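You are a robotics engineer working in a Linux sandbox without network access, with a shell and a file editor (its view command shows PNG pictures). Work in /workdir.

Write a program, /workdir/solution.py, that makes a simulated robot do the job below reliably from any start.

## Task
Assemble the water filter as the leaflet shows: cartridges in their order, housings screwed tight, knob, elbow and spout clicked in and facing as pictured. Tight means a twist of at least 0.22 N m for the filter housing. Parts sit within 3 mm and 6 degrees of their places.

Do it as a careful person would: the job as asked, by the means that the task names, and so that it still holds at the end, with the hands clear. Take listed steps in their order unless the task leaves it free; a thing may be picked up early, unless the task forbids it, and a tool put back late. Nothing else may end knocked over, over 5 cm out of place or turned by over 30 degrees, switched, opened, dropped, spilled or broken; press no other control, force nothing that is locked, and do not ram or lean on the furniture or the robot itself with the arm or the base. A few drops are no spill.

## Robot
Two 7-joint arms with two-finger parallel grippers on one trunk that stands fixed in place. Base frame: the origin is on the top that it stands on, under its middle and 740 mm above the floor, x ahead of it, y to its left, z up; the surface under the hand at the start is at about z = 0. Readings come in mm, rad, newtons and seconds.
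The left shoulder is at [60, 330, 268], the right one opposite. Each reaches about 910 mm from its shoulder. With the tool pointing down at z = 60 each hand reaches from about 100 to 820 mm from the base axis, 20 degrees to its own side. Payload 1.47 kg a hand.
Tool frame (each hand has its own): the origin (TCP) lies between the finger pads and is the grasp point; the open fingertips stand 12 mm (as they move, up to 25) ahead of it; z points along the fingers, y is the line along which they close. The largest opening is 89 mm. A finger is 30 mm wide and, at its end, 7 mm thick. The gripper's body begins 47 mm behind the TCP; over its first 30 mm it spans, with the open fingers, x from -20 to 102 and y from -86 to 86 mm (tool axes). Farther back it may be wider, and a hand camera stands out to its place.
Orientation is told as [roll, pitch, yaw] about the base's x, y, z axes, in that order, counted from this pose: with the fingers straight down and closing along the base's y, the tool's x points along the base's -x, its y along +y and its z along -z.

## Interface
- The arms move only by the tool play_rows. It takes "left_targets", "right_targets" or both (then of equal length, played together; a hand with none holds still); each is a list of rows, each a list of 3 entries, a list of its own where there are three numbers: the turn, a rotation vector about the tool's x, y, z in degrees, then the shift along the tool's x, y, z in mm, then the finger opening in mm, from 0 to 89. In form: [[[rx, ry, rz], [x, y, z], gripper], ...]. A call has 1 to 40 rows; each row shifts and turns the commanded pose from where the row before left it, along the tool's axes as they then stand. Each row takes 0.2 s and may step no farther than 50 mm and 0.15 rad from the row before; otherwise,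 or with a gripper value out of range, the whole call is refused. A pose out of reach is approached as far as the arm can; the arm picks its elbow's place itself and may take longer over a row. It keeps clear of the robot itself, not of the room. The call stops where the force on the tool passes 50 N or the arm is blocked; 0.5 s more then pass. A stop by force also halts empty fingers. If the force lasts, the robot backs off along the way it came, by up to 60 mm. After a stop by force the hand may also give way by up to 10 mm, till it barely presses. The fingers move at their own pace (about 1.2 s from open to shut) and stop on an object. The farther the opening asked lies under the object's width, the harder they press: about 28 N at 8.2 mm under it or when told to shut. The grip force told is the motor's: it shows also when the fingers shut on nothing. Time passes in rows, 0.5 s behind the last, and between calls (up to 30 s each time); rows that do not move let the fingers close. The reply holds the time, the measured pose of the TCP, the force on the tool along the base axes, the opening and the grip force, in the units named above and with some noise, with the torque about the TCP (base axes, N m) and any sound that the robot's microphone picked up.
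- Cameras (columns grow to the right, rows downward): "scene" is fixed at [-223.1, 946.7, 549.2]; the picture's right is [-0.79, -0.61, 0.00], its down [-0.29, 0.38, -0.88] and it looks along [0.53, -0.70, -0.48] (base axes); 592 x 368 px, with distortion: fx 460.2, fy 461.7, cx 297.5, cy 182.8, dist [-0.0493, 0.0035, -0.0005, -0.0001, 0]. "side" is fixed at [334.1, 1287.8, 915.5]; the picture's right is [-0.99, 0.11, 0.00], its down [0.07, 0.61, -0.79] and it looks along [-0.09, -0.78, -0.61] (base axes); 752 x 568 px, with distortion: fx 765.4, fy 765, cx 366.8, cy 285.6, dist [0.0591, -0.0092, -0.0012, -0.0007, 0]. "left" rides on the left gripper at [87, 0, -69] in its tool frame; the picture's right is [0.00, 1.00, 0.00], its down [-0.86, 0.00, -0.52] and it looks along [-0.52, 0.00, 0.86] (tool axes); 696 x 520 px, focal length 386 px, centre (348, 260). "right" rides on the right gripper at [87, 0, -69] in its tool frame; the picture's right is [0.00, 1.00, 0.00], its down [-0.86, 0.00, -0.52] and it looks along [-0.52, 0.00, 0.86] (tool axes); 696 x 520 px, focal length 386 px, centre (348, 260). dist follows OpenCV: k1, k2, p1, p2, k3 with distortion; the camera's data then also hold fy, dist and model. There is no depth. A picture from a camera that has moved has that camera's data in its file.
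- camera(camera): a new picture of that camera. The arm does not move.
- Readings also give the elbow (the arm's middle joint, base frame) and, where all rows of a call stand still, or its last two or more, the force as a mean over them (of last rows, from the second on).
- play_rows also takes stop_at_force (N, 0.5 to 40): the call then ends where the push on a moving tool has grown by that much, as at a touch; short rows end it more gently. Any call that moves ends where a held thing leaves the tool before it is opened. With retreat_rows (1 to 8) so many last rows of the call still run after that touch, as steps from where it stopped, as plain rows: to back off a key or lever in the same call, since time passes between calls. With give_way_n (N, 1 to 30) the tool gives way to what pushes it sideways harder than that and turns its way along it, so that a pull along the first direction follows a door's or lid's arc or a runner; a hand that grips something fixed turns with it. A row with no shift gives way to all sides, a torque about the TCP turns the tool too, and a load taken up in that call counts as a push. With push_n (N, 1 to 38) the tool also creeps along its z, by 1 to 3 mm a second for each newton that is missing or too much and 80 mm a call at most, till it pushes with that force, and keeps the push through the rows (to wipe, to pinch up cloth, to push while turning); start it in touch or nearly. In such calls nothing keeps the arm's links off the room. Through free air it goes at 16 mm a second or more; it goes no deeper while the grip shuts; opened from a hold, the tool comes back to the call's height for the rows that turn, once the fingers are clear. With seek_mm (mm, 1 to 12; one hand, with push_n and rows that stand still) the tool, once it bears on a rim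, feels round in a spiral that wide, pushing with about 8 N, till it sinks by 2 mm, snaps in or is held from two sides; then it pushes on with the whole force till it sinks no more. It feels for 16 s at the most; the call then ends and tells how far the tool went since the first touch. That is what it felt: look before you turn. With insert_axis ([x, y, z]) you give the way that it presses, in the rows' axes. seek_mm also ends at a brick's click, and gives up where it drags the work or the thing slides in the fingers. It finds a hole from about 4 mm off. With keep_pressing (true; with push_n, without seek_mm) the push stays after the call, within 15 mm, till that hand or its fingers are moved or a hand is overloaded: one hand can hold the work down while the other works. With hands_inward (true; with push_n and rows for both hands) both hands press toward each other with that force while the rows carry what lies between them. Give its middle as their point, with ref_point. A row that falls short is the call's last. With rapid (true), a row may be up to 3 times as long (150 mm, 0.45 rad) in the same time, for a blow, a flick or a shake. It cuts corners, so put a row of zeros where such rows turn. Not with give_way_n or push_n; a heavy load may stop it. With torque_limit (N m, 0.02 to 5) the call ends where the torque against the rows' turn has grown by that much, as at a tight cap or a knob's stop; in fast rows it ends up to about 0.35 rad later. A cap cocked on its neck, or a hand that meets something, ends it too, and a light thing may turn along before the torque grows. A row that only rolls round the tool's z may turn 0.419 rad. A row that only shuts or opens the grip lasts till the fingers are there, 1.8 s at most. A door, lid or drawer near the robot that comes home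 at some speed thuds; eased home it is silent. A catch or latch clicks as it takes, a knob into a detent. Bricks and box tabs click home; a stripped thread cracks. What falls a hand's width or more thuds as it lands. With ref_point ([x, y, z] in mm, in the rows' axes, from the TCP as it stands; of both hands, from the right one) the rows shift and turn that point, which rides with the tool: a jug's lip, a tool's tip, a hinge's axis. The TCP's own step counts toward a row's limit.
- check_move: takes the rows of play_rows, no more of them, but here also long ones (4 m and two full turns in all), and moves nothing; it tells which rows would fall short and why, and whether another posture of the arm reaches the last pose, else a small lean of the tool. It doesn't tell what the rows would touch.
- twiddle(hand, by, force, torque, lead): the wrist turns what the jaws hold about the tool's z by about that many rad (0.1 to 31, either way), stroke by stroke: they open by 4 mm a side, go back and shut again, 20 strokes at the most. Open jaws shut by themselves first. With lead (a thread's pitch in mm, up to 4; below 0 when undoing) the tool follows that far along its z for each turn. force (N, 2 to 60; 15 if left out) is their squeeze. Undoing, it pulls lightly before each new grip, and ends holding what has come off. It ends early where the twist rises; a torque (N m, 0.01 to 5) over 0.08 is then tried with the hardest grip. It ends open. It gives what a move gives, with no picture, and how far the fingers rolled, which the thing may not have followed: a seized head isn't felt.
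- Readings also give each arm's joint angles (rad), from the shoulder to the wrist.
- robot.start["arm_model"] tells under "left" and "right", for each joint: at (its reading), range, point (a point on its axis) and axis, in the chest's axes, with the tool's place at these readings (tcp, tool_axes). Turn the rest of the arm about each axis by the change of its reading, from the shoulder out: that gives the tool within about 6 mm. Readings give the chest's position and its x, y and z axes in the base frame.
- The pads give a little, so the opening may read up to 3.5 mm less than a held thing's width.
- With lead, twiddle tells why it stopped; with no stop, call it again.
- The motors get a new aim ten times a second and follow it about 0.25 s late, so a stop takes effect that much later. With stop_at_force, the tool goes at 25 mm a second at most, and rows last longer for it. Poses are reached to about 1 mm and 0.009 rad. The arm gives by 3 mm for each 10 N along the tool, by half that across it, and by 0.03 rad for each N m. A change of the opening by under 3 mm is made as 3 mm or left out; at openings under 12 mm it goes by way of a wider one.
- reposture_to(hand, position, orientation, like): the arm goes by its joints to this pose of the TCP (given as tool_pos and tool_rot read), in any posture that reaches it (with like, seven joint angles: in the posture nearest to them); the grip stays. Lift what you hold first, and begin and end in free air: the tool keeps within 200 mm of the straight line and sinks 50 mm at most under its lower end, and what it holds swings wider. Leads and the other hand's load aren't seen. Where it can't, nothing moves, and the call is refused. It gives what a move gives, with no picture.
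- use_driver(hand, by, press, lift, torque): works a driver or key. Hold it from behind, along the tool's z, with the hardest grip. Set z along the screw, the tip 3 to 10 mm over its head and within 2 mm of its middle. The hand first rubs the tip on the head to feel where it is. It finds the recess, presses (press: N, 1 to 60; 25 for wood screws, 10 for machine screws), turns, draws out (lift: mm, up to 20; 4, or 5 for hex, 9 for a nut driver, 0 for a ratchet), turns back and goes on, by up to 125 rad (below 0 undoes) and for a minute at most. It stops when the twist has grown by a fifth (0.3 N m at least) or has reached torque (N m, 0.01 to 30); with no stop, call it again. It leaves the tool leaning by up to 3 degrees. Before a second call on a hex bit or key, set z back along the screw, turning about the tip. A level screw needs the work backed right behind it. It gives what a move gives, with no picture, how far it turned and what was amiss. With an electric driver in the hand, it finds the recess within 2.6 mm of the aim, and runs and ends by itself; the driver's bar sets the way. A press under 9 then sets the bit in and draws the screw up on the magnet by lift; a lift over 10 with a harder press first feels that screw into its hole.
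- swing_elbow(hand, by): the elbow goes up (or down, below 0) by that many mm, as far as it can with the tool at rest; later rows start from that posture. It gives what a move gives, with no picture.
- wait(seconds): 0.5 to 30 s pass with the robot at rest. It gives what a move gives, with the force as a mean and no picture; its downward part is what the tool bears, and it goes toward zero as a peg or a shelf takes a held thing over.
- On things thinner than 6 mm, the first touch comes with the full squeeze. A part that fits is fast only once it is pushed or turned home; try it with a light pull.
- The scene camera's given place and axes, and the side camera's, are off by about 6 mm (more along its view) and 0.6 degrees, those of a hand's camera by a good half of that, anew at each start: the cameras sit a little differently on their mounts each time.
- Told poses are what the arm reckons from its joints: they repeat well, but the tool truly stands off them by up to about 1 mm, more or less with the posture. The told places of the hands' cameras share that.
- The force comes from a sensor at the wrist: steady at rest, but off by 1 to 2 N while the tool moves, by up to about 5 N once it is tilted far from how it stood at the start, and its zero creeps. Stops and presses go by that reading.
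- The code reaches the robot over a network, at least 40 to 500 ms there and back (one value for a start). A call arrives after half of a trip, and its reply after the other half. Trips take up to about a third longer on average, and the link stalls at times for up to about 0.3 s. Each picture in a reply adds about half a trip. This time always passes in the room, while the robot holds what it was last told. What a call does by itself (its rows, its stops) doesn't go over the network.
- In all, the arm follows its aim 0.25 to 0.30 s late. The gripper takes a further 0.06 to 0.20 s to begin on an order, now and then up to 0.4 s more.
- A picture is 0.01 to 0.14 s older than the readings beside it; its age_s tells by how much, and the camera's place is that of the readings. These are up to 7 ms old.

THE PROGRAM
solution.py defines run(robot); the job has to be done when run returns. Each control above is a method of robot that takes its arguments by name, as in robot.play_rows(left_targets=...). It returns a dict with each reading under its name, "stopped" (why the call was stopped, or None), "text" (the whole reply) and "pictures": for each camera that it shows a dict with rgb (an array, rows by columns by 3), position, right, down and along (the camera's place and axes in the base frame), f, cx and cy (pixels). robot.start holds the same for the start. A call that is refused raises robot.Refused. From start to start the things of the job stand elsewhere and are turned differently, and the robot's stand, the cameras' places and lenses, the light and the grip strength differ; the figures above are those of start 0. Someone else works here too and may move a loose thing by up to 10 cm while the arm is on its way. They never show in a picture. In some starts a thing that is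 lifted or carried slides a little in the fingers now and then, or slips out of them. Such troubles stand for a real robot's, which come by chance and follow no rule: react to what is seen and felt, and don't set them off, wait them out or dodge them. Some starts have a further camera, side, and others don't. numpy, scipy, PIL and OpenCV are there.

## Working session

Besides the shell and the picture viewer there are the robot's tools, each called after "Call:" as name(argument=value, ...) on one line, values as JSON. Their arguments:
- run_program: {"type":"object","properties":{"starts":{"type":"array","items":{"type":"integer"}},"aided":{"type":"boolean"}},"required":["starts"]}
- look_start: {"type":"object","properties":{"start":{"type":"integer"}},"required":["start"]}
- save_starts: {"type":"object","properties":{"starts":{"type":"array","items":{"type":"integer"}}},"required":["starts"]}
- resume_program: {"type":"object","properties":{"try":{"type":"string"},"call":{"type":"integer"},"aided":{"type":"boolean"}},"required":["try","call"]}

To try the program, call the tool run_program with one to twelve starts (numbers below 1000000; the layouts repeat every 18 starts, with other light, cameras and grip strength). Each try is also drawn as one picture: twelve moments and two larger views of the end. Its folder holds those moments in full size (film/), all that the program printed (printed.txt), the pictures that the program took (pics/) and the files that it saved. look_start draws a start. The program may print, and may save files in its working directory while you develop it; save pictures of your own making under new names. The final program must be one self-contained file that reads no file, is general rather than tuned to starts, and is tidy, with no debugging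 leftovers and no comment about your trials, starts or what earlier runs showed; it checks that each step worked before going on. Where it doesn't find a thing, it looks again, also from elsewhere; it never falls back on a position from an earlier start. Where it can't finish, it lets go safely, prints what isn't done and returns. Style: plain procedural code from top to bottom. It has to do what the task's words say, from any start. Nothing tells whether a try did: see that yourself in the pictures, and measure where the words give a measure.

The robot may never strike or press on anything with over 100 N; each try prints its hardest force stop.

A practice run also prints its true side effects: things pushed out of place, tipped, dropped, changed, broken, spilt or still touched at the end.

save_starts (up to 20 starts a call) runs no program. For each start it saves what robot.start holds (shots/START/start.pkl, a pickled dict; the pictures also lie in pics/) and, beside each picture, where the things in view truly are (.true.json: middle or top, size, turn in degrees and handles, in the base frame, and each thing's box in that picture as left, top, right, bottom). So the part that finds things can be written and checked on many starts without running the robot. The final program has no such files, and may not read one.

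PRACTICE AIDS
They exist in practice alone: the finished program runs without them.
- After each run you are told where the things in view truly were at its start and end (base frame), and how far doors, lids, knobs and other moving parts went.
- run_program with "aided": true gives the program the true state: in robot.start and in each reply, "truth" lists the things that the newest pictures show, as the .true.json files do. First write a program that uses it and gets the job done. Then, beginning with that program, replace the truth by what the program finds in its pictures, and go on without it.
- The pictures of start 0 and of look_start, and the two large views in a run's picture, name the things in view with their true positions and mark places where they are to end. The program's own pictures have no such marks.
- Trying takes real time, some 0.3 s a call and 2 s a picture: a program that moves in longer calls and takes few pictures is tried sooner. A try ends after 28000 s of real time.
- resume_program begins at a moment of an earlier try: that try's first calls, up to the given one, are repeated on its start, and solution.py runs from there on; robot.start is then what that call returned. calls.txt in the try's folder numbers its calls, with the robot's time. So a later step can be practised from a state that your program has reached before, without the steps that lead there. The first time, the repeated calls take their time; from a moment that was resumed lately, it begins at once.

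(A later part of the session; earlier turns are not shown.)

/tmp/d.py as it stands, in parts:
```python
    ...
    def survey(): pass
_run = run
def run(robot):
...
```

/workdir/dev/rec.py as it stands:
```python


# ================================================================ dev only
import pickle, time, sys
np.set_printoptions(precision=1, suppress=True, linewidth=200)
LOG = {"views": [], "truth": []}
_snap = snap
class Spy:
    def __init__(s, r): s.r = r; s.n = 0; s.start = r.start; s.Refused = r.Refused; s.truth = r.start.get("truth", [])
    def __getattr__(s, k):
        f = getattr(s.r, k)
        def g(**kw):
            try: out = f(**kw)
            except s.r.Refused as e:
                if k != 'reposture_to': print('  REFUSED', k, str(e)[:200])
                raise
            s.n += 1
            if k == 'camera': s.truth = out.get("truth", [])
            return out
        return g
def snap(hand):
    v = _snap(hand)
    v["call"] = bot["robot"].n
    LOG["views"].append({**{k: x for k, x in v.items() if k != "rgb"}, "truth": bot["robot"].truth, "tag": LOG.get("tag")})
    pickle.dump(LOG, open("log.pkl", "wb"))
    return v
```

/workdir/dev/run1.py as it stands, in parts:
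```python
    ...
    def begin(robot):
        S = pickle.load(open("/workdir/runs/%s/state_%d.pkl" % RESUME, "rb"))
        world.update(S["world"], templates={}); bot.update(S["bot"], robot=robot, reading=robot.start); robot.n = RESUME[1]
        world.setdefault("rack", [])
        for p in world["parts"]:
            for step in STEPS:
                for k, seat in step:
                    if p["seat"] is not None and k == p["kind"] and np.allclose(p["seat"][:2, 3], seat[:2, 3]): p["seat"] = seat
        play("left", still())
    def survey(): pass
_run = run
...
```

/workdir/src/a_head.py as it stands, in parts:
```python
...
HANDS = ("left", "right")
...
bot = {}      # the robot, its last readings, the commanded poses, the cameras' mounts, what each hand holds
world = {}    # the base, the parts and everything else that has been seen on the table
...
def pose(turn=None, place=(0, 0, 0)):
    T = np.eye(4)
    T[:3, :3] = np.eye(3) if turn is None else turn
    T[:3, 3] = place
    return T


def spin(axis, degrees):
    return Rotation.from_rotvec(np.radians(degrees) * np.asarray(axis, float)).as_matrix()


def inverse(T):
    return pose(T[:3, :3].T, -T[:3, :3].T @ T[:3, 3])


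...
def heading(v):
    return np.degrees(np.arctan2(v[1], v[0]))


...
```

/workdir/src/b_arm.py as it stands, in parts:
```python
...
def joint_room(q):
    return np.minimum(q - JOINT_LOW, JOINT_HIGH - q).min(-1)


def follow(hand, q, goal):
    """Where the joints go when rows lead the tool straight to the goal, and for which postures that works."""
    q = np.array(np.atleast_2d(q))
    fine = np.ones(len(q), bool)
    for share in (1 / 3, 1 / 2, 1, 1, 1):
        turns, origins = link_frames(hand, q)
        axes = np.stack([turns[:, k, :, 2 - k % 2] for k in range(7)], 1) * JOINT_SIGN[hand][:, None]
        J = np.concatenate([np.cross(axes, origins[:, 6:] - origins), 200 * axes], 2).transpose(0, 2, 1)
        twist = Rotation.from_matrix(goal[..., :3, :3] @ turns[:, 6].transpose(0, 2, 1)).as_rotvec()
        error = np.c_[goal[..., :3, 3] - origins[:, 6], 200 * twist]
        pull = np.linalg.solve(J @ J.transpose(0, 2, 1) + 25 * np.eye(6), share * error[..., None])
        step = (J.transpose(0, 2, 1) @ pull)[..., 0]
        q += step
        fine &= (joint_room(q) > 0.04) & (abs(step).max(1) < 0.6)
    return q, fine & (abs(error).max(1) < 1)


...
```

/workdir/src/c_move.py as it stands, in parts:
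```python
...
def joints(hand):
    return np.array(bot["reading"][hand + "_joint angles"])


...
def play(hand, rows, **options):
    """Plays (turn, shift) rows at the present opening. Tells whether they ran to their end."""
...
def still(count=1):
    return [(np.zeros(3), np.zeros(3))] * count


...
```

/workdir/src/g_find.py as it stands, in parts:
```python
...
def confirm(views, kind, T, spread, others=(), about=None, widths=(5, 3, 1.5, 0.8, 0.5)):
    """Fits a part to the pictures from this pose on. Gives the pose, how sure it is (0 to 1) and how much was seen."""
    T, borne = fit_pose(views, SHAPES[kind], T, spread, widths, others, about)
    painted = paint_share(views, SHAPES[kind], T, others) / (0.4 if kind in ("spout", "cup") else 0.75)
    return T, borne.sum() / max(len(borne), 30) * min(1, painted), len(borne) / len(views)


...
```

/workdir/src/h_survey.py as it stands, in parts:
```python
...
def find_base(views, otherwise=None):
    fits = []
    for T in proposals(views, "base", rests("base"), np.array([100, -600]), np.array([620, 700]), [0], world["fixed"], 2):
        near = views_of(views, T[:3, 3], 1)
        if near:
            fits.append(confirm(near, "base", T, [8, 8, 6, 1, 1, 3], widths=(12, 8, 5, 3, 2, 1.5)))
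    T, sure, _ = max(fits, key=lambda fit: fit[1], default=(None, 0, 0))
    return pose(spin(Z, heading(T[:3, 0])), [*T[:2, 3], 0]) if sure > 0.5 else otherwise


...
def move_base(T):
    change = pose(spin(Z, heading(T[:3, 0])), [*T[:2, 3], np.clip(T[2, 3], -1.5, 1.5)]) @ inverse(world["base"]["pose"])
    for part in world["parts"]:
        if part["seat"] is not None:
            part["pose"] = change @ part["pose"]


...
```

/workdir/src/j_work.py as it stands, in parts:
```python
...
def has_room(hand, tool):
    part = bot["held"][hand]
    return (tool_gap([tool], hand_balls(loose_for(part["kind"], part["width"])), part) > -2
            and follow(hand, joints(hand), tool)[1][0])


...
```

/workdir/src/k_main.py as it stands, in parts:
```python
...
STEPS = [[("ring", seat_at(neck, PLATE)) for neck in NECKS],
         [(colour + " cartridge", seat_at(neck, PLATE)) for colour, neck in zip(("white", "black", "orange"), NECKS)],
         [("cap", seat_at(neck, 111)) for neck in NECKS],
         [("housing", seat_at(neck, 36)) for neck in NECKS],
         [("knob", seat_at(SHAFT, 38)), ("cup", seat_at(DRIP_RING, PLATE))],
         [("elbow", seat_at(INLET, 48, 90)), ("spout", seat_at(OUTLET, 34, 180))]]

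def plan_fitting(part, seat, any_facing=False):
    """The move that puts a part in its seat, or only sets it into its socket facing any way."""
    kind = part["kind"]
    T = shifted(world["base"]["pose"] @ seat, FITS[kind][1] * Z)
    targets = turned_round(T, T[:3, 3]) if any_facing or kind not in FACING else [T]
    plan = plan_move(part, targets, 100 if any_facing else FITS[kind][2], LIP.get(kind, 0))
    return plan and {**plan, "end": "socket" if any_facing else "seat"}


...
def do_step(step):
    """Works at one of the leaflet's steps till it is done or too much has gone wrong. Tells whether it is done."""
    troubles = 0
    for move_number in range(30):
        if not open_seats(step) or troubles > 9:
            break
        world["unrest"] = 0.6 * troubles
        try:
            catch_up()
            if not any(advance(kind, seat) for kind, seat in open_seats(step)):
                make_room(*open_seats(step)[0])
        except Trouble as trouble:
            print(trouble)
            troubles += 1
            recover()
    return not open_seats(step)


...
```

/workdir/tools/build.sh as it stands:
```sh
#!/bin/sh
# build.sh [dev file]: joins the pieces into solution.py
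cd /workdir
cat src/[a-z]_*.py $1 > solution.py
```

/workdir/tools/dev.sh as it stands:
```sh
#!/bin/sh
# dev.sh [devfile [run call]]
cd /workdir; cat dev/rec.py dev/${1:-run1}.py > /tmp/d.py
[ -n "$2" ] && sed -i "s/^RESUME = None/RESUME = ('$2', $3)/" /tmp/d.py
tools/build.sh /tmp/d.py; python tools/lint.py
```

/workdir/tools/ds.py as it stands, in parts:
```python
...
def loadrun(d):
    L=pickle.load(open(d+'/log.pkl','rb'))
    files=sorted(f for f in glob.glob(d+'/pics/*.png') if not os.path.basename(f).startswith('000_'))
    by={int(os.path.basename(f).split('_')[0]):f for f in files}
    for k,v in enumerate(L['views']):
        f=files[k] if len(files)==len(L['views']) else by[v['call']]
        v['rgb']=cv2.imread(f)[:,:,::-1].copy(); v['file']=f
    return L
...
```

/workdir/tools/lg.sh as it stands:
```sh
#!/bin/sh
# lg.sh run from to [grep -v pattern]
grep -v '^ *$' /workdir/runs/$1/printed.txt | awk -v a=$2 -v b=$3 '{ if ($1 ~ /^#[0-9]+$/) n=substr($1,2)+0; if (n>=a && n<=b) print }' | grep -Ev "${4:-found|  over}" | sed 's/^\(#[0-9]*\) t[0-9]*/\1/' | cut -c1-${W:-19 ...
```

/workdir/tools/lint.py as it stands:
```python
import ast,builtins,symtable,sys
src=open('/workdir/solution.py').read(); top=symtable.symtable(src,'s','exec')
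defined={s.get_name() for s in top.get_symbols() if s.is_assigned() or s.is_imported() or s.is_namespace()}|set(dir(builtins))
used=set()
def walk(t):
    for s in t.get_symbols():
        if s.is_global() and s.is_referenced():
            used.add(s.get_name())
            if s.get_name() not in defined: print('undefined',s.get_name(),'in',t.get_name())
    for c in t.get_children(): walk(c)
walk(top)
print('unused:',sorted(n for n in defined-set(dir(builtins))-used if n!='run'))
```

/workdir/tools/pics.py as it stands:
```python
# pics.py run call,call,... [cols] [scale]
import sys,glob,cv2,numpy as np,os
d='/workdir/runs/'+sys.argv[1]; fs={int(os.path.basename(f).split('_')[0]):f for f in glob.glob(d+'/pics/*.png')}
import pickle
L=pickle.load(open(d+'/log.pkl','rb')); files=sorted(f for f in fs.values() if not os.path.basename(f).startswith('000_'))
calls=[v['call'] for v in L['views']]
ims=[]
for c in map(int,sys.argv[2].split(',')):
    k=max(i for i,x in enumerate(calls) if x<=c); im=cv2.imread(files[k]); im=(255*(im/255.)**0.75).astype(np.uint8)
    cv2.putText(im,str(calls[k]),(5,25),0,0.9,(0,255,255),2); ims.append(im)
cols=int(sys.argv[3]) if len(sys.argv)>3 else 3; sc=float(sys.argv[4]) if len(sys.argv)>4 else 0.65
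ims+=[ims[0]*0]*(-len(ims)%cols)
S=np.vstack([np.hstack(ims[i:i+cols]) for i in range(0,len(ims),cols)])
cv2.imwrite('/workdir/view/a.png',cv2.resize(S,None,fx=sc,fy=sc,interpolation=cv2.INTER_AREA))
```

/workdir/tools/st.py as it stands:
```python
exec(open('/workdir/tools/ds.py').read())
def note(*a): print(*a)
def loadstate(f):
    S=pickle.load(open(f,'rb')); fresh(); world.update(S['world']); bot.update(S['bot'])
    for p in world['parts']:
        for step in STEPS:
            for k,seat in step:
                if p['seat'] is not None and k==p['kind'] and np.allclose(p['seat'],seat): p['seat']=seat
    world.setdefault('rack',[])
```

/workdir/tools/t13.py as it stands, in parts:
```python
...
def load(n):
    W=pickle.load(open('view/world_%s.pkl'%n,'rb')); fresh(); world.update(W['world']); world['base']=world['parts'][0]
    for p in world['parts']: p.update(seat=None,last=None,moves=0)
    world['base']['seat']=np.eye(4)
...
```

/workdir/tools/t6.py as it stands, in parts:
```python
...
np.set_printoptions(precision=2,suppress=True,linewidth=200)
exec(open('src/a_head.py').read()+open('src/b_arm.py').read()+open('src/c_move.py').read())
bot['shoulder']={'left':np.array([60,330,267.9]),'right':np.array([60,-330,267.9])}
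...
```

```bash
cd /workdir && W=200 tools/lg.sh 021_start15 700 1200 'found|  over|felt' | head -70; echo; W=200 tools/lg.sh 021_start9 490 1200 'found|  over|felt [1-9]' | head -90
```

```text
#701 in hand elbow 0.65 0.65 [0.1 -0.3 0.1] [0.0 -0.1 -0.1]
#701 aim elbow [-2.1 13.9 -2.0] [-2.0 15.0 -3.5]
#706   press 17 [261.1 514.8 76.8] [-4.8, -2.1, 17.0] ['chest position: [-0.0, -0.2, 268.0]', 'chest axes: [[1.0, 0.0, 0.0001], [0.0, 1.0, 0.0003], [-0.0001, -0.0003, 1.0]]']
#707   press 23 [261.7 515.2 75.2] [-3.2, -3.1, 20.3] ['chest position: [-0.0, -0.2, 268.0]', 'chest axes: [[1.0, 0.0, 0.0002], [0.0, 1.0, 0.0003], [-0.0002, -0.0003, 1.0]]']
#708   press 30 [262.3 515.8 72.1] [-7.1, -2.9, 28.9] ['chest position: [-0.1, -0.2, 268.0]', 'chest axes: [[1.0, 0.0, 0.0003], [0.0, 1.0, 0.0005], [-0.0003, -0.0005, 1.0]]']
the base is not where it was
the filter base is nowhere to be seen
#744 == MOVE elbow left seat 3.35 lean 18>15 [260.0 513.5 53.3] -> [260.4 495.1 48.0]
#747 look_again elbow 0.00 [0.9 -1.0 0.1] 25.09
the elbow is not where it was
#757 == MOVE elbow left table 23.00 lean 3>0 [103.7 517.9 8.1] -> [128.7 515.4 8.5]
#760 look_again elbow 0.79 [0.2 0.0 -0.0] 0.13
#764 grip elbow 34.60 [-0.3 -0.1 0.1]
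#768 in hand elbow 0.78 0.78 [-0.5 -0.1 0.0] [0.1 0.4 -0.1]
#771 put down elbow [0.4 -0.2 0.0]
#775 == MOVE elbow left seat 14.76 lean 15>75 [118.3 516.4 8.5] -> [260.4 495.1 48.0]
#778 look_again elbow 0.83 [-1.1 0.4 -0.0] 0.69
#782 grip elbow 34.60 [-0.2 0.5 -0.5]
#786 refused [-0.6 -0.8 -1.1 2.7 -1.3 0.3 0.8] [-0.1 -0.8 -1.9 2.7 -2.5 -0.8 0.7]
#789 in hand elbow 0.61 0.71 [0.9 -0.2 -0.7] [-1.9 0.8 0.4]
#789 aim elbow [-3.6 47.4 -4.5] [-8.9 49.4 -7.0]
#792 in hand elbow 0.68 0.68 [-1.2 -0.2 -0.2] [-0.1 -0.1 0.1]
the base is not where it was
#793 refused [0.1 -0.9 -2.0 2.6 -2.5 -0.8 0.7] [-0.5 -0.8 -1.3 2.7 -1.3 0.2 0.7]
#797 in hand elbow 0.57 0.57 [1.3 0.0 0.3] [0.1 -0.1 -0.2]
#800 put down elbow [-1.0 -0.1 0.9]
the filter base is nowhere to be seen
#834 == MOVE elbow left seat 19.75 lean 15>76 [117.3 516.4 9.3] -> [260.3 503.1 46.5]
#837 look_again elbow 0.79 [-0.2 -0.4 -0.0] 0.58
#841 grip elbow 34.60 [0.2 0.6 -0.4]
#844 refused [-0.6 -0.8 -1.1 2.7 -1.3 0.1 0.8] [-0.1 -0.9 -1.8 2.6 -2.6 -0.9 0.8]
#846 other posture [-0.1 -0.9 -1.8 2.6 -2.6 -0.9 0.8] [-0.0 -0.9 -2.0 2.7 -2.6 -0.7 0.7]
#847 in hand elbow 0.55 0.68 [0.5 -0.2 0.3] [-2.1 1.0 0.5]
the base is not where it was
#847 refused [-0.0 -0.9 -2.0 2.7 -2.6 -0.7 0.7] [-0.5 -0.8 -1.2 2.7 -1.3 0.3 0.7]
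#852 in hand elbow 0.54 0.54 [0.2 0.3 0.1] [0.1 -0.2 -0.3]
#855 put down elbow [-1.4 -0.2 -0.2]
the filter base is nowhere to be seen
#888 == MOVE elbow left seat 16.93 lean 15>76 [116.0 516.2 9.1] -> [260.3 503.1 46.5]
#891 look_again elbow 0.83 [-0.6 -0.7 -0.0] 0.19
#895 grip elbow 34.60 [-0.8 0.8 -0.3]
#898 refused [-0.6 -0.8 -1.1 2.7 -1.3 0.1 0.8] [-0.1 -0.9 -1.8 2.6 -2.6 -0.9 0.8]
#900 other posture [-0.1 -0.9 -1.8 2.6 -2.6 -0.9 0.8] [-0.0 -0.9 -2.0 2.7 -2.6 -0.7 0.7]
#901 in hand elbow 0.53 0.76 [-0.3 -0.3 0.7] [-2.0 0.9 0.4]
the base is not where it was
#901 refused [-0.0 -0.9 -2.0 2.7 -2.6 -0.7 0.7] [-0.5 -0.8 -1.2 2.7 -1.3 0.3 0.7]
#906 in hand elbow 0.59 0.59 [0.5 -0.2 0.1] [0.1 -0.1 -0.1]
#909 put down elbow [0.8 0.2 -0.2]
Not in place: elbow, spout
#914 END

#493 in hand elbow 0.73 0.89 [-0.9 0.4 0.3] [0.0 4.0 0.4]
#496 put down elbow [0.5 -0.2 0.5]
#500 == MOVE elbow left socket 12.81 lean 15>75 [132.1 -131.7 8.9] -> [275.0 288.7 49.6]
#506 look_again elbow 0.81 [-0.5 -1.4 -0.1] 0.92
#510 grip elbow 34.40 [0.1 0.3 -0.7]
#515 in hand elbow 0.66 0.74 [-0.7 -0.1 1.5] [1.6 0.3 0.6]
#515 aim elbow [0.8 -1.1 0.0] [1.5 -1.2 1.3]
#518 in hand elbow 0.79 0.79 [-0.3 0.4 -0.0] [0.1 0.0 0.1]
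#518 aim elbow [0.6 -0.6 -0.0] [1.4 -1.1 1.5]
#522   felt 0 [0.0 0.0 0.0] -0.77 [-0.1 -0.2 -0.8]
#526 == MOVE elbow right seat 5.88 lean 2>2 [270.8 295.3 56.0] -> [275.6 287.8 49.6]
#531 look_again elbow 0.74 [-1.1 0.9 -0.1] 3.29
#535 grip elbow 16.70 [1.0 -0.6 0.2]
#539 in hand elbow 0.50 0.65 [-2.1 0.1 1.6] [0.1 -0.2 -0.0]
#539 aim elbow [-1.4 2.2 -0.2] [-1.5 3.2 1.6]
#542 in hand elbow 0.67 0.67 [0.0 -0.4 0.0] [-0.0 0.0 -0.3]
#542 aim elbow [-1.5 3.1 -0.3] [-1.3 4.2 1.5]
#546   felt 0 [0.0 0.0 0.0] 11.44 [0.8 0.4 11.4]
the elbow does not go in
#581 in hand elbow 0.48 0.70 [0.6 -0.0 -1.4] [0.4 -4.0 -1.5]
#585   felt 0 [0.0 0.0 0.0] 8.48 [0.5 0.3 8.5]
#593 put down elbow [0.3 -0.2 -1.4]
#597 == MOVE elbow right seat 5.59 lean 0>4 [271.1 295.1 54.6] -> [274.2 290.3 49.4]
#600 look_again elbow 0.74 [-0.9 0.8 -0.1] 0.16
#604 grip elbow 16.70 [0.0 1.0 0.0]
#608 in hand elbow 0.68 0.68 [-1.0 0.0 -0.1] [0.0 0.0 -0.2]
#608 aim elbow [-0.4 2.4 -0.3] [-0.5 4.4 -0.6]
#611 in hand elbow 0.63 0.63 [-0.2 -0.2 0.1] [-0.0 0.1 -0.2]
#611 aim elbow [-0.6 3.7 -0.5] [-0.5 6.0 -0.8]
#615   felt 0 [0.0 0.0 0.0] 12.21 [0.3 0.8 12.2]
the elbow does not go in
#650 in hand elbow 0.68 0.68 [0.4 0.0 0.1] [0.0 -0.2 -0.0]
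#654   felt 0 [0.0 0.0 0.0] 7.71 [-0.8 0.4 7.7]
#660 put down elbow [-0.5 0.7 -1.4]
#664 == MOVE elbow right seat 6.30 lean 0>8 [270.6 295.9 53.2] -> [274.0 291.4 49.0]
#667 look_again elbow 0.81 [-0.4 -0.3 -0.0] 0.03
#671 grip elbow 16.70 [0.2 0.2 -0.3]
#675 in hand elbow 0.59 0.59 [-1.5 -0.1 -0.4] [-0.0 -0.0 -0.1]
#675 aim elbow [-2.4 15.3 -1.3] [-2.4 17.5 -2.7]
#678 in hand elbow 0.64 0.64 [0.4 -0.0 -0.1] [-0.1 -0.2 0.1]
#678 aim elbow [-6.7 27.0 -2.2] [-6.6 29.0 -4.2]
#682   felt 0 [0.0 0.0 0.0] 1.37 [-0.1 2.8 1.4]
#683   press 17 [266.8 326.6 53.1] [0.5, 0.4, -0.3] ['chest position: [-0.1, 0.2, 267.9]', 'chest axes: [[1.0, 0.0, 0.0], [0.0, 1.0, 0.0], [0.0, 0.0, 1.0]]']
#684   press 23 [267.6 329.8 42.3] [-0.8, -5.6, 16.7] ['chest position: [-0.1, 0.2, 267.9]', 'chest axes: [[1.0, 0.0, 0.0002], [0.0, 1.0, 0.0002], [-0.0002, -0.0002, 1.0]]']
#685   press 30 [267.7 333.9 40.8] [-1.8, -3.3, 26.2] ['chest position: [-0.1, 0.1, 267.9]', 'chest axes: [[1.0, 0.0, 0.0002], [0.0, 1.0, 0.0003], [-0.0002, -0.0003, 1.0]]']
the base is not where it was
the filter base is nowhere to be seen
#720 == MOVE elbow left seat 8.33 lean 18>15 [266.7 329.1 53.0] -> [268.8 306.6 47.8]
#723 look_again elbow 0.11 [-0.3 1.4 -0.5] 25.95
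the elbow has moved
#723 == MOVE elbow left table 22.72 lean 15>15 [252.9 340.9 8.5] -> [179.8 444.1 8.5]
#724 refused [0.7 -1.0 -0.6 2.8 0.9 0.3 0.1] [0.9 -1.0 -0.8 2.8 2.3 -0.8 -0.2]
#728 look_again elbow 0.80 [0.6 -0.3 -0.0] 0.75
#732 grip elbow 24.90 [-1.2 0.3 -0.5]
the fingers did not close on the elbow
#735 == MOVE elbow left table 24.65 lean 15>15 [253.6 340.5 8.5] -> [159.3 151.8 8.5]
#737 look_again elbow 0.00 [-0.1 0.1 -0.0] 0.09
the elbow has moved
#738 == MOVE elbow left socket 20.04 lean 15>76 [264.5 410.5 8.6] -> [268.8 306.6 47.8]
#740 look_again elbow 0.77 [0.3 0.1 -0.0] 0.35
#744 grip elbow 34.40 [-0.8 -0.1 -0.6]
#747 refused [0.9 -1.0 -0.9 2.5 2.5 -1.2 -0.4] [0.6 -0.8 -1.1 2.6 1.4 0.1 -1.4]
#748 refused [0.8 -1.0 -1.0 2.6 2.0 -0.6 -0.9] [0.6 -0.8 -1.1 2.6 1.4 0.1 -1.4]
#752 in hand elbow 0.55 0.66 [-0.9 -0.2 1.8] [0.1 0.5 -0.2]
the base is not where it was
#753 refused [0.6 -0.9 -1.1 2.6 1.4 0.1 -1.4] [0.8 -1.1 -0.9 2.6 2.5 -1.3 -0.4]
#753 refused [0.6 -0.9 -1.1 2.6 1.4 0.1 -1.4] [0.7 -1.0 -1.0 2.6 2.0 -0.6 -0.9]
#758 in hand elbow 0.46 0.53 [0.3 -0.0 -0.4] [-0.6 -0.2 0.2]
#761 put down elbow [0.7 1.1 -0.2]
the filter base is nowhere to be seen
#796 == MOVE elbow left socket 25.20 lean 15>76 [265.2 411.6 8.4] -> [268.8 306.6 47.8]
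#799 look_again elbow 0.81 [-0.6 0.8 -0.1] 0.10
#803 grip elbow 34.40 [-0.6 0.7 -1.0]
#808 in hand elbow 0.60 0.60 [-0.0 -0.2 0.1] [0.1 0.4 -0.2]
the base is not where it was
#811 in hand elbow 0.43 0.53 [-0.2 -0.1 0.6] [1.6 -0.0 -0.7]
#814 put down elbow [0.5 -0.1 -1.0]
Not in place: elbow, spout
#819 END
```

```bash
cd /workdir && python tools/pics.py 021_start15 545,556,564,567,606,640 3 0.8
```

```text
(no output)
```

View /workdir/view/a.png

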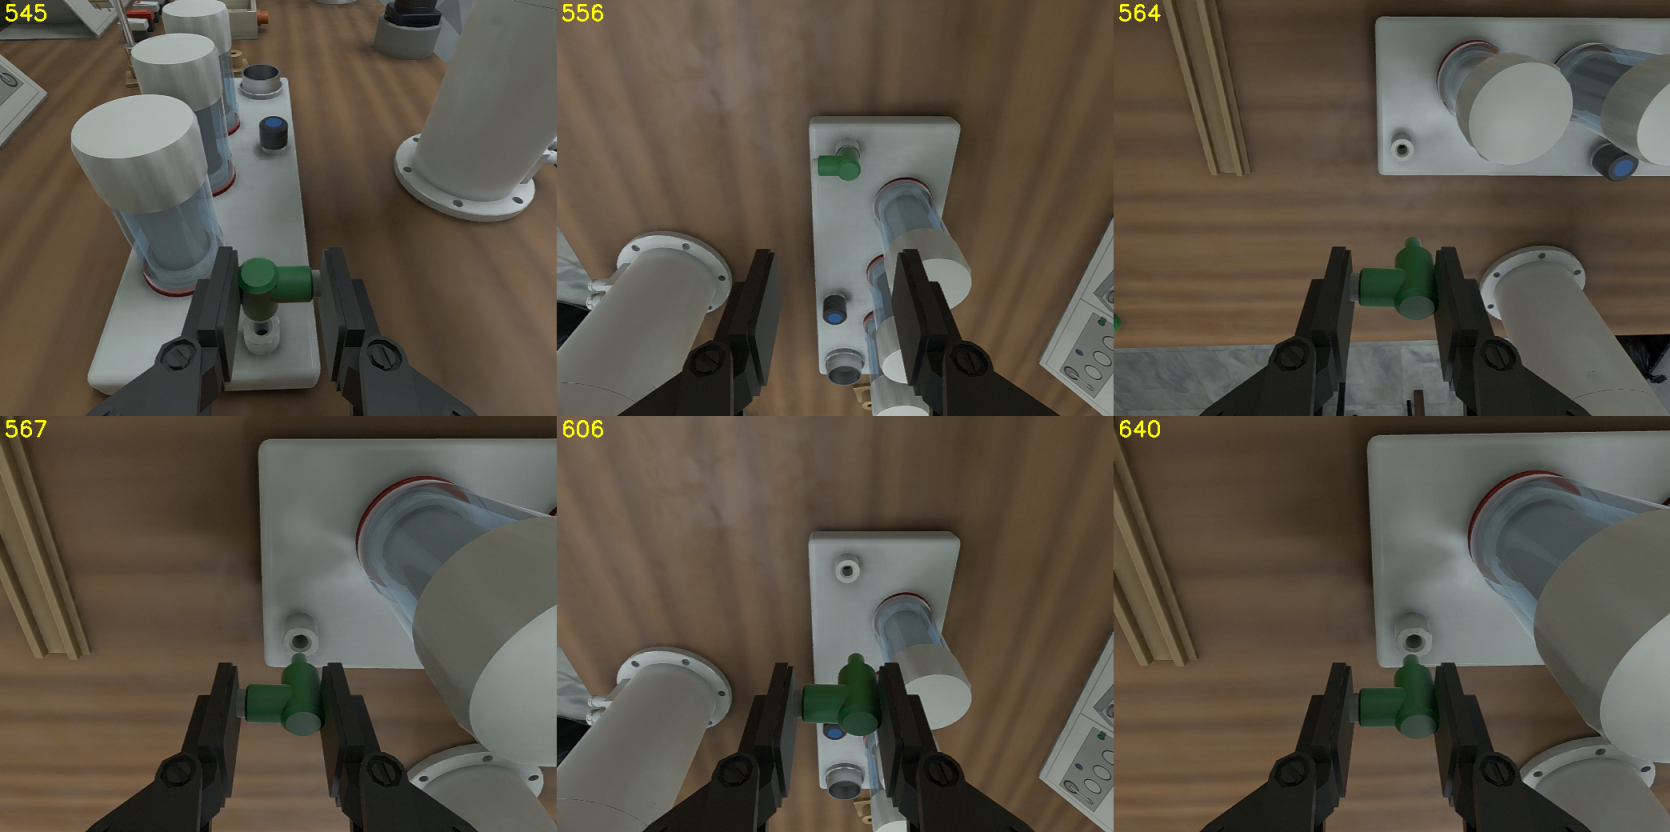

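```bash
cd /workdir && cat > /tmp/q.py <<'E'
import pickle,numpy as np
for r,cs in (('021_start15',(299,468,524,553,626,687,744)),('021_start0',None)):
    import glob
    cs=cs or sorted(int(f.split('_')[-1][:-4]) for f in glob.glob('runs/%s/state_*.pkl'%r))[-8:]
    for c in cs:
        S=pickle.load(open('runs/%s/state_%d.pkl'%(r,c),'rb')); R=S['world']['base']['pose'][:3,:3]
        print(r,c,abs(R.T@R-np.eye(3)).max())
E
python /tmp/q.py; W=200 tools/lg.sh 021_start0 0 1200 'found|  over|felt [1-9]' | grep -n -i "knob" | head -40
```

```text
021_start15 299 2.3143187144469834e-08
021_start15 468 1.1849381954531779e-05
021_start15 524 0.0007586439807165668
021_start15 553 0.003038035850523979
021_start15 626 0.012207713305038004
021_start15 687 0.04973364297375715
021_start15 744 0.21429768948123495
021_start0 518 5.0327824253737496e-05
021_start0 540 0.00010065311561757717
021_start0 562 0.0002012961001854885
021_start0 584 0.00040255168025060684
021_start0 606 0.0008049413126461902
021_start0 628 0.0016092346947755853
021_start0 659 0.012801600643518096
021_start0 719 0.012801600643518096
154:#472 == MOVE knob left seat 3.75 lean 0>0 [392.8 469.5 10.7] -> [204.1 172.4 39.4]
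155:#477 look_again knob 0.96 [0.0 0.5 0.0] 0.07
156:#481 grip knob 25.60 [0.2 0.1 -0.1]
157:#486 in hand knob 0.68 0.77 [-0.7 0.0 -1.5] [0.3 1.2 -0.0]
158:#486 aim knob [0.5 -0.4 0.0] [-0.8 -0.4 -1.5]
159:the knob has slid too far in the fingers
160:#489 in hand knob 0.93 0.93 [0.6 0.1 0.2] [0.0 -0.1 -0.0]
161:#492 put down knob [0.6 -0.6 0.1]
162:#496 == MOVE knob left seat 3.02 lean 0>0 [393.3 468.9 10.8] -> [204.6 172.0 39.4]
163:#499 look_again knob 0.88 [0.0 -0.1 -0.0] 0.07
164:#503 grip knob 26.00 [0.2 -0.1 0.5]
165:#508 in hand knob 0.86 0.86 [-0.9 -0.1 -0.0] [-0.0 0.4 0.0]
166:#508 aim knob [-0.4 -0.1 0.1] [-1.6 -0.0 0.5]
167:the knob has slid too far in the fingers
168:#511 in hand knob 0.94 0.94 [1.1 0.4 0.1] [0.0 0.1 -0.0]
169:#514 put down knob [-0.4 -0.2 -0.3]
170:#518 == MOVE knob left seat 3.31 lean 0>0 [393.0 468.6 10.5] -> [204.2 171.9 39.6]
171:#521 look_again knob 0.86 [-0.1 0.2 0.0] 0.15
172:#525 grip knob 25.60 [-0.0 0.6 -0.2]
173:#530 in hand knob 0.82 0.82 [-0.5 -0.2 -0.0] [0.0 0.4 0.0]
174:#530 aim knob [0.3 -0.2 0.1] [-0.6 0.0 -0.1]
175:the knob has slid too far in the fingers
176:#533 in hand knob 0.14 0.94 [-0.1 0.7 -2.6] [0.1 -0.9 -0.1]
177:#536 put down knob [-0.2 -0.9 -0.2]
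178:#540 == MOVE knob left seat 3.18 lean 0>1 [392.9 467.7 10.3] -> [204.5 171.7 39.6]
179:#543 look_again knob 0.88 [0.1 0.7 0.1] 0.07
180:#547 grip knob 25.60 [-0.4 0.2 -0.7]
181:#552 in hand knob 0.83 0.83 [-0.8 0.0 -0.3] [-0.0 0.3 -0.0]
182:#552 aim knob [0.1 0.1 0.1] [-0.9 0.1 -0.9]
183:the knob has slid too far in the fingers
184:#555 in hand knob 0.98 0.98 [0.4 0.4 0.2] [0.1 0.2 -0.0]
185:#558 put down knob [0.5 -0.8 0.4]
186:#562 == MOVE knob left seat 5.10 lean 0>1 [393.4 467.0 10.7] -> [204.6 171.8 39.7]
187:#565 look_again knob 0.93 [0.3 -0.1 0.0] 0.09
188:#569 grip knob 26.00 [0.1 -0.2 0.1]
189:#574 in hand knob 0.84 0.84 [-1.2 -0.4 -0.3] [-0.0 0.2 0.0]
190:#574 aim knob [-0.2 -0.1 0.1] [-1.6 0.3 -0.1]
191:the knob has slid too far in the fingers
192:#577 in hand knob 0.95 0.95 [0.6 0.7 0.2] [0.1 0.1 -0.1]
193:#580 put down knob [0.6 0.1 -0.1]
```

```bash
cd /workdir && python - <<'E'
import re
def sub(f,a,b):
    s=open(f).read(); assert s.count(a)==1,(f,a,s.count(a)); open(f,'w').write(s.replace(a,b))
sub('src/h_survey.py','''    change = pose(spin(Z, heading(T[:3, 0])), [*T[:2, 3], np.clip(T[2, 3], -1.5, 1.5)]) @ inverse(world["base"]["pose"])
    for part in world["parts"]:
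        if part["seat"] is not None:
            part["pose"] = change @ part["pose"]
''','''    base = pose(spin(Z, heading(T[:3, 0])), [*T[:2, 3], np.clip(T[2, 3], -1.5, 1.5)])
    for part in world["parts"]:
        if part["seat"] is not None:
            part["pose"] = base @ part["seat"]
''')
sub('src/h_survey.py','''        if near:
            fits.append(confirm(near, "base", T, [8, 8, 6, 1, 1, 3], widths=(12, 8, 5, 3, 2, 1.5)))
''','''        for yaw in (0, 180) if near else ():
            fits.append(confirm(near, "base", T @ pose(spin(Z, yaw)), [8, 8, 6, 1, 1, 3], widths=(12, 8, 5, 3, 2, 1.5)))
''')
sub('src/b_arm.py','def follow(hand, q, goal):','def follow(hand, q, goal, margin=0.04):')
sub('src/b_arm.py','(joint_room(q) > 0.04) & (abs(step)','(joint_room(q) > margin) & (abs(step)')
sub('src/j_work.py','follow(hand, joints(hand), tool)[1][0])','follow(hand, joints(hand), tool, -0.1)[1][0])')
sub('dev/rec.py' if 'RESUME' in open('dev/rec.py').read() else 'dev/run1.py','''        play("left", still())
''','''        move_base(world["base"]["pose"])
        play("left", still())
''')
sub('src/k_main.py','troubles > 9','troubles > MOST_TROUBLES')
sub('src/k_main.py','''

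def plan_fitting(''','''MOST_TROUBLES = 9


def plan_fitting(''')
s=open('dev/run1.py').read()
if 'MOST_TROUBLES' not in s: open('dev/run1.py','w').write('MOST_TROUBLES = 3\n'+s)
E
tools/dev.sh run1 021_start15 524; grep -n "heard" -r runs/02*/printed.txt | head -3; ls start0 view | head -60
```

```text
unused: ['time']
runs/021_start0/printed.txt:264:#653 t1522   press 23 [200.5 172.2 63.2] [0.0, 4.2, 17.2] ['chest axes: [[1.0, 0.0, 0.0001], [0.0, 1.0, 0.0001], [-0.0001, -0.0001, 1.0]]', 'heard: snap']
runs/021_start15/printed.txt:190:#492 t1152   press 17 [241.1 311.3 67.5] [-2.2, 3.0, 16.7] ['chest axes: [[1.0, 0.0, 0.0001], [0.0, 1.0, 0.0002], [-0.0001, -0.0002, 1.0]]', 'heard: snap']
runs/021_start9/printed.txt:169:#449 t1027   press 17 [275.5 113.1 67.3] [-4.8, 5.1, 16.2] ['chest axes: [[1.0, 0.0, 0.0002], [0.0, 1.0, 0.0001], [-0.0002, -0.0001, 1.0]]', 'heard: snap']
start0:
pics

view:
a.png
a0.png
a1.png
b.png
c.png
cal.pkl
cal0.npy
col.pkl
gt.pkl
knob.pkl
world_0.pkl
world_10.pkl
world_14.pkl
world_15.pkl
world_2.pkl
world_3.pkl
world_4.pkl
world_5.pkl
world_7.pkl
world_8.pkl
world_9.pkl
```

```bash
cd /workdir && python - <<'E'
f='dev/rec.py'
s=open(f).read()
a=s.index('RESUME = None'); b=s.index('_run = run')
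s=s[:a]+'''_begin = begin
def begin(robot):
    if robot.start["time_s"] < 1: return _begin(robot)
    import glob, os, re
    found = []
    for f in sorted(glob.glob("/workdir/runs/*/printed.txt")):
        for n in re.findall(r"^#(\\d+) t%.0f == MOVE" % robot.start["time_s"], open(f).read(), re.M):
            g = os.path.dirname(f) + "/state_%s.pkl" % n
            if os.path.exists(g):
                S = pickle.load(open(g, "rb"))
                found.append((sum(np.linalg.norm(S["bot"]["aim"][h][:3, 3] - robot.start[h + "_tool_pos"]) for h in HANDS), -len(found), g, int(n), S))
    d, _, g, robot.n, S = min(found)
    print("resuming", g, d)
    world.update(S["world"], templates={}); bot.update(S["bot"], robot=robot, reading=robot.start)
    for p in world["parts"]:
        for step in STEPS:
            for k, seat in step:
                if p["seat"] is not None and k == p["kind"] and np.allclose(p["seat"][:2, 3], seat[:2, 3]): p["seat"] = seat
    world.setdefault("rack", [])
    move_base(world["base"]["pose"])
    play("left", still())
    globals()["survey"] = lambda: None
'''+s[b:]
open(f,'w').write(s)
E
sed -i '/RESUME/d' tools/dev.sh; tools/dev.sh; grep -n "MOVE elbow" runs/021_start9/printed.txt | head -3
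```

```text
unused: ['time']
181:#479 t1074 == MOVE elbow right table 20.03 lean 15>15 [268.9 -235.8 8.6] -> [125.1 -122.8 8.5]
186:#500 t1120 == MOVE elbow left socket 12.81 lean 15>75 [132.1 -131.7 8.9] -> [275.0 288.7 49.6]
195:#526 t1174 == MOVE elbow right seat 5.88 lean 2>2 [270.8 295.3 56.0] -> [275.6 287.8 49.6]Traceback (most recent call last):
  File "<stdin>", line 3, in <module>
ValueError: substring not found
```

Call:
resume_program(try="021_start15", call=524, aided=true)

```text
start 15: the program ran to its end; ended at 1255 s after 28 calls; force stops 0; side effects: none; picture: runs/022_start15/film.png
truly, at the start (base frame, mm): filter base middle [287.0, 335.0, 29.0], turned -92.0 degrees; sealing ring middle [262.0, 654.0, 13.0], turned 85.0 degrees; sediment cartridge middle [140.0, 626.0, 43.0], turned 71.0 degrees; cartridge cap middle [116.0, 510.0, 6.0], turned -78.0 degrees; sealing ring middle [345.0, 646.0, 13.0], turned 85.0 degrees; carbon cartridge middle [444.0, 562.0, 43.0], turned -29.0 degrees; cartridge cap middle [321.0, 734.0, 6.0], turned 135.0 degrees; sealing ring middle [427.0, 639.0, 13.0], turned 85.0 degrees; mineral cartridge middle [143.0, 407.0, 43.0], turned -22.0 degrees; cartridge cap middle [454.0, 189.0, 6.0], turned -119.0 degrees; drip cup middle [402.0, 419.0, 10.0], turned 67.0 degrees; filter housing middle [446.0, 303.0, 26.0], turned 104.0 degrees; filter housing middle [46.0, 144.0, 26.0], turned -180.0 degrees; filter housing middle [548.0, 50.0, 26.0], turned 166.0 degrees; filter spout middle [394.0, 86.0, 88.0], turned -79.0 degrees; inlet elbow middle [548.0, -25.0, 8.0], turned -161.0 degrees
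truly, at the end (base frame, mm): filter base middle [285.0, 334.0, 29.0], turned -92.0 degrees; sealing ring middle [302.0, 271.0, 34.0], turned 27.0 degrees; sediment cartridge middle [310.0, 433.0, 75.0], turned 22.0 degrees; cartridge cap middle [303.0, 270.0, 117.0], turned -111.0 degrees; sealing ring middle [305.0, 352.0, 34.0], turned 100.0 degrees; carbon cartridge middle [306.0, 351.0, 75.0], turned -62.0 degrees; cartridge cap middle [307.0, 351.0, 117.0], turned 73.0 degrees; sealing ring middle [310.0, 434.0, 34.0], turned 57.0 degrees; mineral cartridge middle [303.0, 269.0, 75.0], turned 5.0 degrees; cartridge cap middle [310.0, 434.0, 117.0], turned -156.0 degrees; drip cup middle [251.0, 197.0, 42.0], turned -97.0 degrees; filter housing middle [306.0, 351.0, 86.0], turned -160.0 degrees; filter housing middle [309.0, 433.0, 86.0], turned -97.0 degrees; filter housing middle [302.0, 269.0, 86.0], turned -16.0 degrees; filter spout middle [394.0, 86.0, 88.0], turned -79.0 degrees; inlet elbow middle [548.0, -25.0, 8.0], turned -161.0 degrees
```

```bash
cd /workdir && python - <<'E'
f='dev/run1.py'
s=open(f).read()
a=s.index('RESUME = None'); b=s.index('_run = run')
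s=s[:a]+'''_begin = begin
def begin(robot):
    if robot.start["time_s"] < 1: return _begin(robot)
    import glob, os, re
    found = []
    for f in sorted(glob.glob("/workdir/runs/*/printed.txt")):
        for n, t in re.findall(r"^#(\\d+) t(\\d+) == MOVE", open(f).read(), re.M):
            g = os.path.dirname(f) + "/state_%s.pkl" % n
            if abs(int(t) - robot.start["time_s"]) < 40 and os.path.exists(g):
                S = pickle.load(open(g, "rb"))
                found.append((round(sum(np.linalg.norm(S["bot"]["aim"][h][:3, 3] - robot.start[h + "_tool_pos"]) for h in HANDS) / 5), abs(int(t) - robot.start["time_s"]), -len(found), g, int(n), S))
    d, _, _, g, robot.n, S = min(found)
    print("resuming", g, d)
    world.update(S["world"], templates={}); bot.update(S["bot"], robot=robot, reading=robot.start)
    for p in world["parts"]:
        for step in STEPS:
            for k, seat in step:
                if p["seat"] is not None and k == p["kind"] and np.allclose(p["seat"][:2, 3], seat[:2, 3]): p["seat"] = seat
    world.setdefault("rack", [])
    move_base(world["base"]["pose"])
    play("left", still())
    globals()["survey"] = lambda: None
'''+s[b:]
open(f,'w').write(s)
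E
tools/dev.sh; rm -rf runs/022_start15/state_*
```

```text
unused: ['time']
```

Call:
resume_program(try="021_start15", call=524, aided=true)

```text
start 15: the program ran to its end; ended at 1450 s after 140 calls; force stops 0; side effects: none; picture: runs/023_start15/film.png
truly, at the start (base frame, mm): filter base middle [287.0, 335.0, 29.0], turned -92.0 degrees; sealing ring middle [262.0, 654.0, 13.0], turned 85.0 degrees; sediment cartridge middle [140.0, 626.0, 43.0], turned 71.0 degrees; cartridge cap middle [116.0, 510.0, 6.0], turned -78.0 degrees; sealing ring middle [345.0, 646.0, 13.0], turned 85.0 degrees; carbon cartridge middle [444.0, 562.0, 43.0], turned -29.0 degrees; cartridge cap middle [321.0, 734.0, 6.0], turned 135.0 degrees; sealing ring middle [427.0, 639.0, 13.0], turned 85.0 degrees; mineral cartridge middle [143.0, 407.0, 43.0], turned -22.0 degrees; cartridge cap middle [454.0, 189.0, 6.0], turned -119.0 degrees; drip cup middle [402.0, 419.0, 10.0], turned 67.0 degrees; filter housing middle [446.0, 303.0, 26.0], turned 104.0 degrees; filter housing middle [46.0, 144.0, 26.0], turned -180.0 degrees; filter housing middle [548.0, 50.0, 26.0], turned 166.0 degrees; filter spout middle [394.0, 86.0, 88.0], turned -79.0 degrees; inlet elbow middle [548.0, -25.0, 8.0], turned -161.0 degrees
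truly, at the end (base frame, mm): filter base middle [285.0, 334.0, 29.0], turned -92.0 degrees; sealing ring middle [302.0, 271.0, 34.0], turned 27.0 degrees; sediment cartridge middle [310.0, 433.0, 75.0], turned 22.0 degrees; sealing ring middle [305.0, 352.0, 34.0], turned 100.0 degrees; carbon cartridge middle [306.0, 351.0, 75.0], turned -62.0 degrees; sealing ring middle [310.0, 434.0, 34.0], turned 57.0 degrees; mineral cartridge middle [302.0, 269.0, 75.0], turned 5.0 degrees; drip cup middle [251.0, 197.0, 42.0], turned -97.0 degrees; filter housing middle [306.0, 351.0, 86.0], turned -160.0 degrees; filter housing middle [309.0, 433.0, 86.0], turned -97.0 degrees; filter housing middle [302.0, 270.0, 86.0], turned -16.0 degrees; filter spout middle [394.0, 86.0, 88.0], turned -79.0 degrees; inlet elbow middle [253.0, 490.0, 55.0], turned -14.0 degrees; tap knob middle [244.0, 313.0, 49.0], turned 78.0 degrees
```

```bash
cd /workdir; W=200 tools/lg.sh 023_start15 0 2000 'found|  over' | head -80
```

```text
resuming /workdir/runs/021_start15/state_524.pkl 0
#525 == MOVE elbow left socket 11.76 lean 15>75 [548.6 -25.0 8.4] -> [262.4 487.5 49.6]
#529 look_again elbow 0.74 [-0.6 -0.1 0.0] 0.46
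#533 grip elbow 34.60 [-0.2 0.8 -0.9]
#540 in hand elbow 0.49 0.62 [-0.1 0.4 0.2] [1.7 0.9 -0.7]
#540 aim elbow [-1.3 -0.1 0.1] [-0.4 -1.0 1.3]
#543 in hand elbow 0.63 0.63 [0.1 -0.2 -0.0] [0.2 -0.1 -0.1]
#543 aim elbow [-1.3 -0.3 0.1] [-0.6 -1.1 1.2]
#547   felt 0 [0.0 0.0 0.0] -0.53 [0.3 -0.3 -0.5]
#551 == MOVE elbow left seat 5.71 lean 0>0 [252.4 487.6 56.1] -> [261.1 487.2 49.6]
#554 look_again elbow 0.81 [0.1 0.1 -0.1] 0.10
#558 grip elbow 34.60 [0.1 -0.2 -0.3]
#562 in hand elbow 0.52 0.63 [-1.6 -0.1 1.5] [-0.2 -0.5 -0.3]
#562 aim elbow [0.7 0.6 -0.0] [2.1 0.3 1.3]
#565 in hand elbow 0.66 0.66 [-0.4 0.1 -0.1] [-0.0 0.1 0.0]
#565 aim elbow [0.5 0.3 0.1] [2.2 0.1 1.3]
#569   felt 0 [0.0 0.0 0.0] 11.01 [0.6 -0.1 11.0]
#571   felt 1 [0.7 0.4 0.0] 11.41 [2.0 1.5 11.4]
#573   felt 2 [0.0 0.8 0.0] 11.21 [1.2 1.5 11.2]
#575   felt 3 [-0.7 0.4 0.0] 10.01 [-0.2 0.8 10.0]
#577   felt 4 [-0.7 -0.4 0.0] 10.21 [-0.0 -0.4 10.2]
#579   felt 5 [-0.0 -0.8 0.0] 11.21 [1.3 0.1 11.2]
#581   felt 6 [0.7 -0.4 0.0] 11.31 [1.7 0.1 11.3]
#583   felt 7 [1.4 0.8 0.0] 11.21 [2.6 1.3 11.2]
#585   felt 8 [0.7 1.5 0.0] 11.21 [1.8 2.4 11.2]
#587   felt 9 [-0.3 1.6 0.0] 11.31 [0.8 2.3 11.3]
#589   felt 10 [-1.2 1.1 0.0] 10.21 [0.2 0.9 10.2]
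#591   felt 11 [-1.6 0.2 0.0] 10.11 [-0.2 0.9 10.1]
#593   felt 12 [-1.4 -0.8 0.0] 10.11 [-0.1 -0.3 10.1]
#595   felt 13 [-0.7 -1.5 0.0] 10.91 [0.5 -1.3 10.9]
#597   felt 14 [0.3 -1.6 0.0] 11.21 [1.7 -1.2 11.2]
#599   felt 15 [1.2 -1.1 0.0] 11.11 [3.2 -0.6 11.1]
#601   felt 16 [1.6 -0.2 0.0] 11.31 [2.9 0.5 11.3]
the elbow does not go in
#604 in hand elbow 0.56 0.56 [0.3 -0.3 0.1] [0.1 -0.2 -0.2]
#608   felt 0 [0.0 0.0 0.0] 10.70 [-0.0 0.9 10.7]
#610   felt 1 [0.7 0.4 0.0] 11.20 [0.7 2.0 11.2]
#612   felt 2 [0.0 0.8 0.0] 11.10 [0.3 2.3 11.1]
#614   felt 3 [-0.7 0.4 0.0] 11.40 [-0.6 1.6 11.4]
#616   felt 4 [-0.7 -0.4 0.0] 10.40 [-0.5 0.7 10.4]
#618   felt 5 [-0.0 -0.8 0.0] 9.80 [0.1 0.3 9.8]
#620   felt 6 [0.7 -0.4 0.0] 10.70 [0.6 1.2 10.7]
#622   felt 7 [1.4 0.8 0.0] 11.20 [1.1 2.5 11.2]
#624   felt 8 [0.7 1.5 0.0] 11.10 [0.9 3.2 11.1]
#626   felt 9 [-0.3 1.6 0.0] 11.00 [0.1 3.5 11.0]
#628   felt 10 [-1.2 1.1 0.0] 11.20 [-0.8 2.4 11.2]
#630   felt 11 [-1.6 0.2 0.0] 11.20 [-1.6 1.6 11.2]
#632   felt 12 [-1.4 -0.8 0.0] 10.90 [-1.2 1.0 10.9]
#634   felt 13 [-0.7 -1.5 0.0] 10.00 [-0.7 0.1 10.0]
#636   felt 14 [0.3 -1.6 0.0] 9.80 [0.2 -0.1 9.8]
#638   felt 15 [1.2 -1.1 0.0] 10.60 [1.1 0.9 10.6]
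#640   felt 16 [1.6 -0.2 0.0] 11.10 [1.5 1.3 11.1]
#640 put down elbow [1.5 1.3 11.1]
#644 == MOVE elbow left seat 4.69 lean 0>0 [253.8 488.9 67.2] -> [261.6 487.5 49.8]
#647 look_again elbow 0.50 [-1.8 3.9 -0.1] 0.07
#651 grip elbow 28.80 [0.8 0.6 1.3]
the fingers did not close on the elbow
#653 == MOVE elbow left seat 4.31 lean 0>0 [252.0 492.9 67.1] -> [261.6 487.5 49.8]
#655 look_again elbow 0.52 [-0.5 0.5 -0.0] 0.13
#659 grip elbow 28.40 [1.1 1.0 1.8]
the fingers did not close on the elbow
#661 == MOVE elbow left seat 5.29 lean 0>0 [251.5 493.3 67.1] -> [261.6 487.5 49.8]
#663 look_again elbow 0.48 [1.9 1.2 -0.0] 0.08
the elbow has moved
Not in place: elbow, spout
#664 END
```

```bash
cd /workdir && cat > tools/t20.py <<'E'
exec(open('/workdir/tools/st.py').read())
run=sys.argv[1]; loadstate('/workdir/runs/%s/state_%s.pkl'%(run,sys.argv[2])); L=loadrun('/workdir/runs/'+run)
print({h:(bot['mount'][h][:3,3],np.degrees(Rotation.from_matrix(bot['mount'][h][:3,:3]).as_rotvec())) for h in HANDS})
for v in L['views']:
    print(v['call'],v['tool'][:3,3],v['gap'],[(t['name'],t['centre'],t['yaw'],t.get('tilt'),t.get('foot_top_z'),t.get('size')) for t in v['truth'] if 'elbow' in t['name'] or 'base' in t['name']])
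E
python tools/t20.py 023_start15 551 | cut -c1-330
```

```text
Traceback (most recent call last):
  File "/workdir/tools/t20.py", line 2, in <module>
    run=sys.argv[1]; loadstate('/workdir/runs/%s/state_%s.pkl'%(run,sys.argv[2])); L=loadrun('/workdir/runs/'+run)
                                                                                     ~~~~~~~^^^^^^^^^^^^^^^^^^^^^^
  File "<string>", line 10, in loadrun
KeyError: 529
```

```bash
cd /workdir && ls runs/023_start15/pics | head -30; head -5 runs/023_start15/calls.txt | cut -c1-200; sed -n '524,532p' runs/023_start15/calls.txt | cut -c1-200; python -c "
import pickle;print([v['call'] for v in pickle.load(open('runs/023_start15/log.pkl','rb'))['views']])"
```

```text
582_left.json
582_left.png
587_left.json
587_left.png
598_left.json
598_left.png
601_left.json
601_left.png
612_left.json
612_left.png
621_left.json
621_left.png
624_left.json
624_left.png
664_left.json
664_left.png
707_left.json
707_left.png
716_left.json
716_left.png
724_left.json
724_left.png
1 2.8 s reposture_to
2 4.4 s reposture_to
3 5.5 s reposture_to
4 6.4 s play_rows
5 6.5 s camera
524 1216.8 s camera
525 1217.8 s play_rows
526 1223.8 s reposture_to
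527 1224.8 s reposture_to
528 1226.5 s play_rows
529 1226.6 s camera
530 1227.9 s play_rows
531 1233.1 s play_rows
532 1234.6 s play_rows
[529, 540, 543, 554, 562, 565, 604, 647, 655, 663]
```

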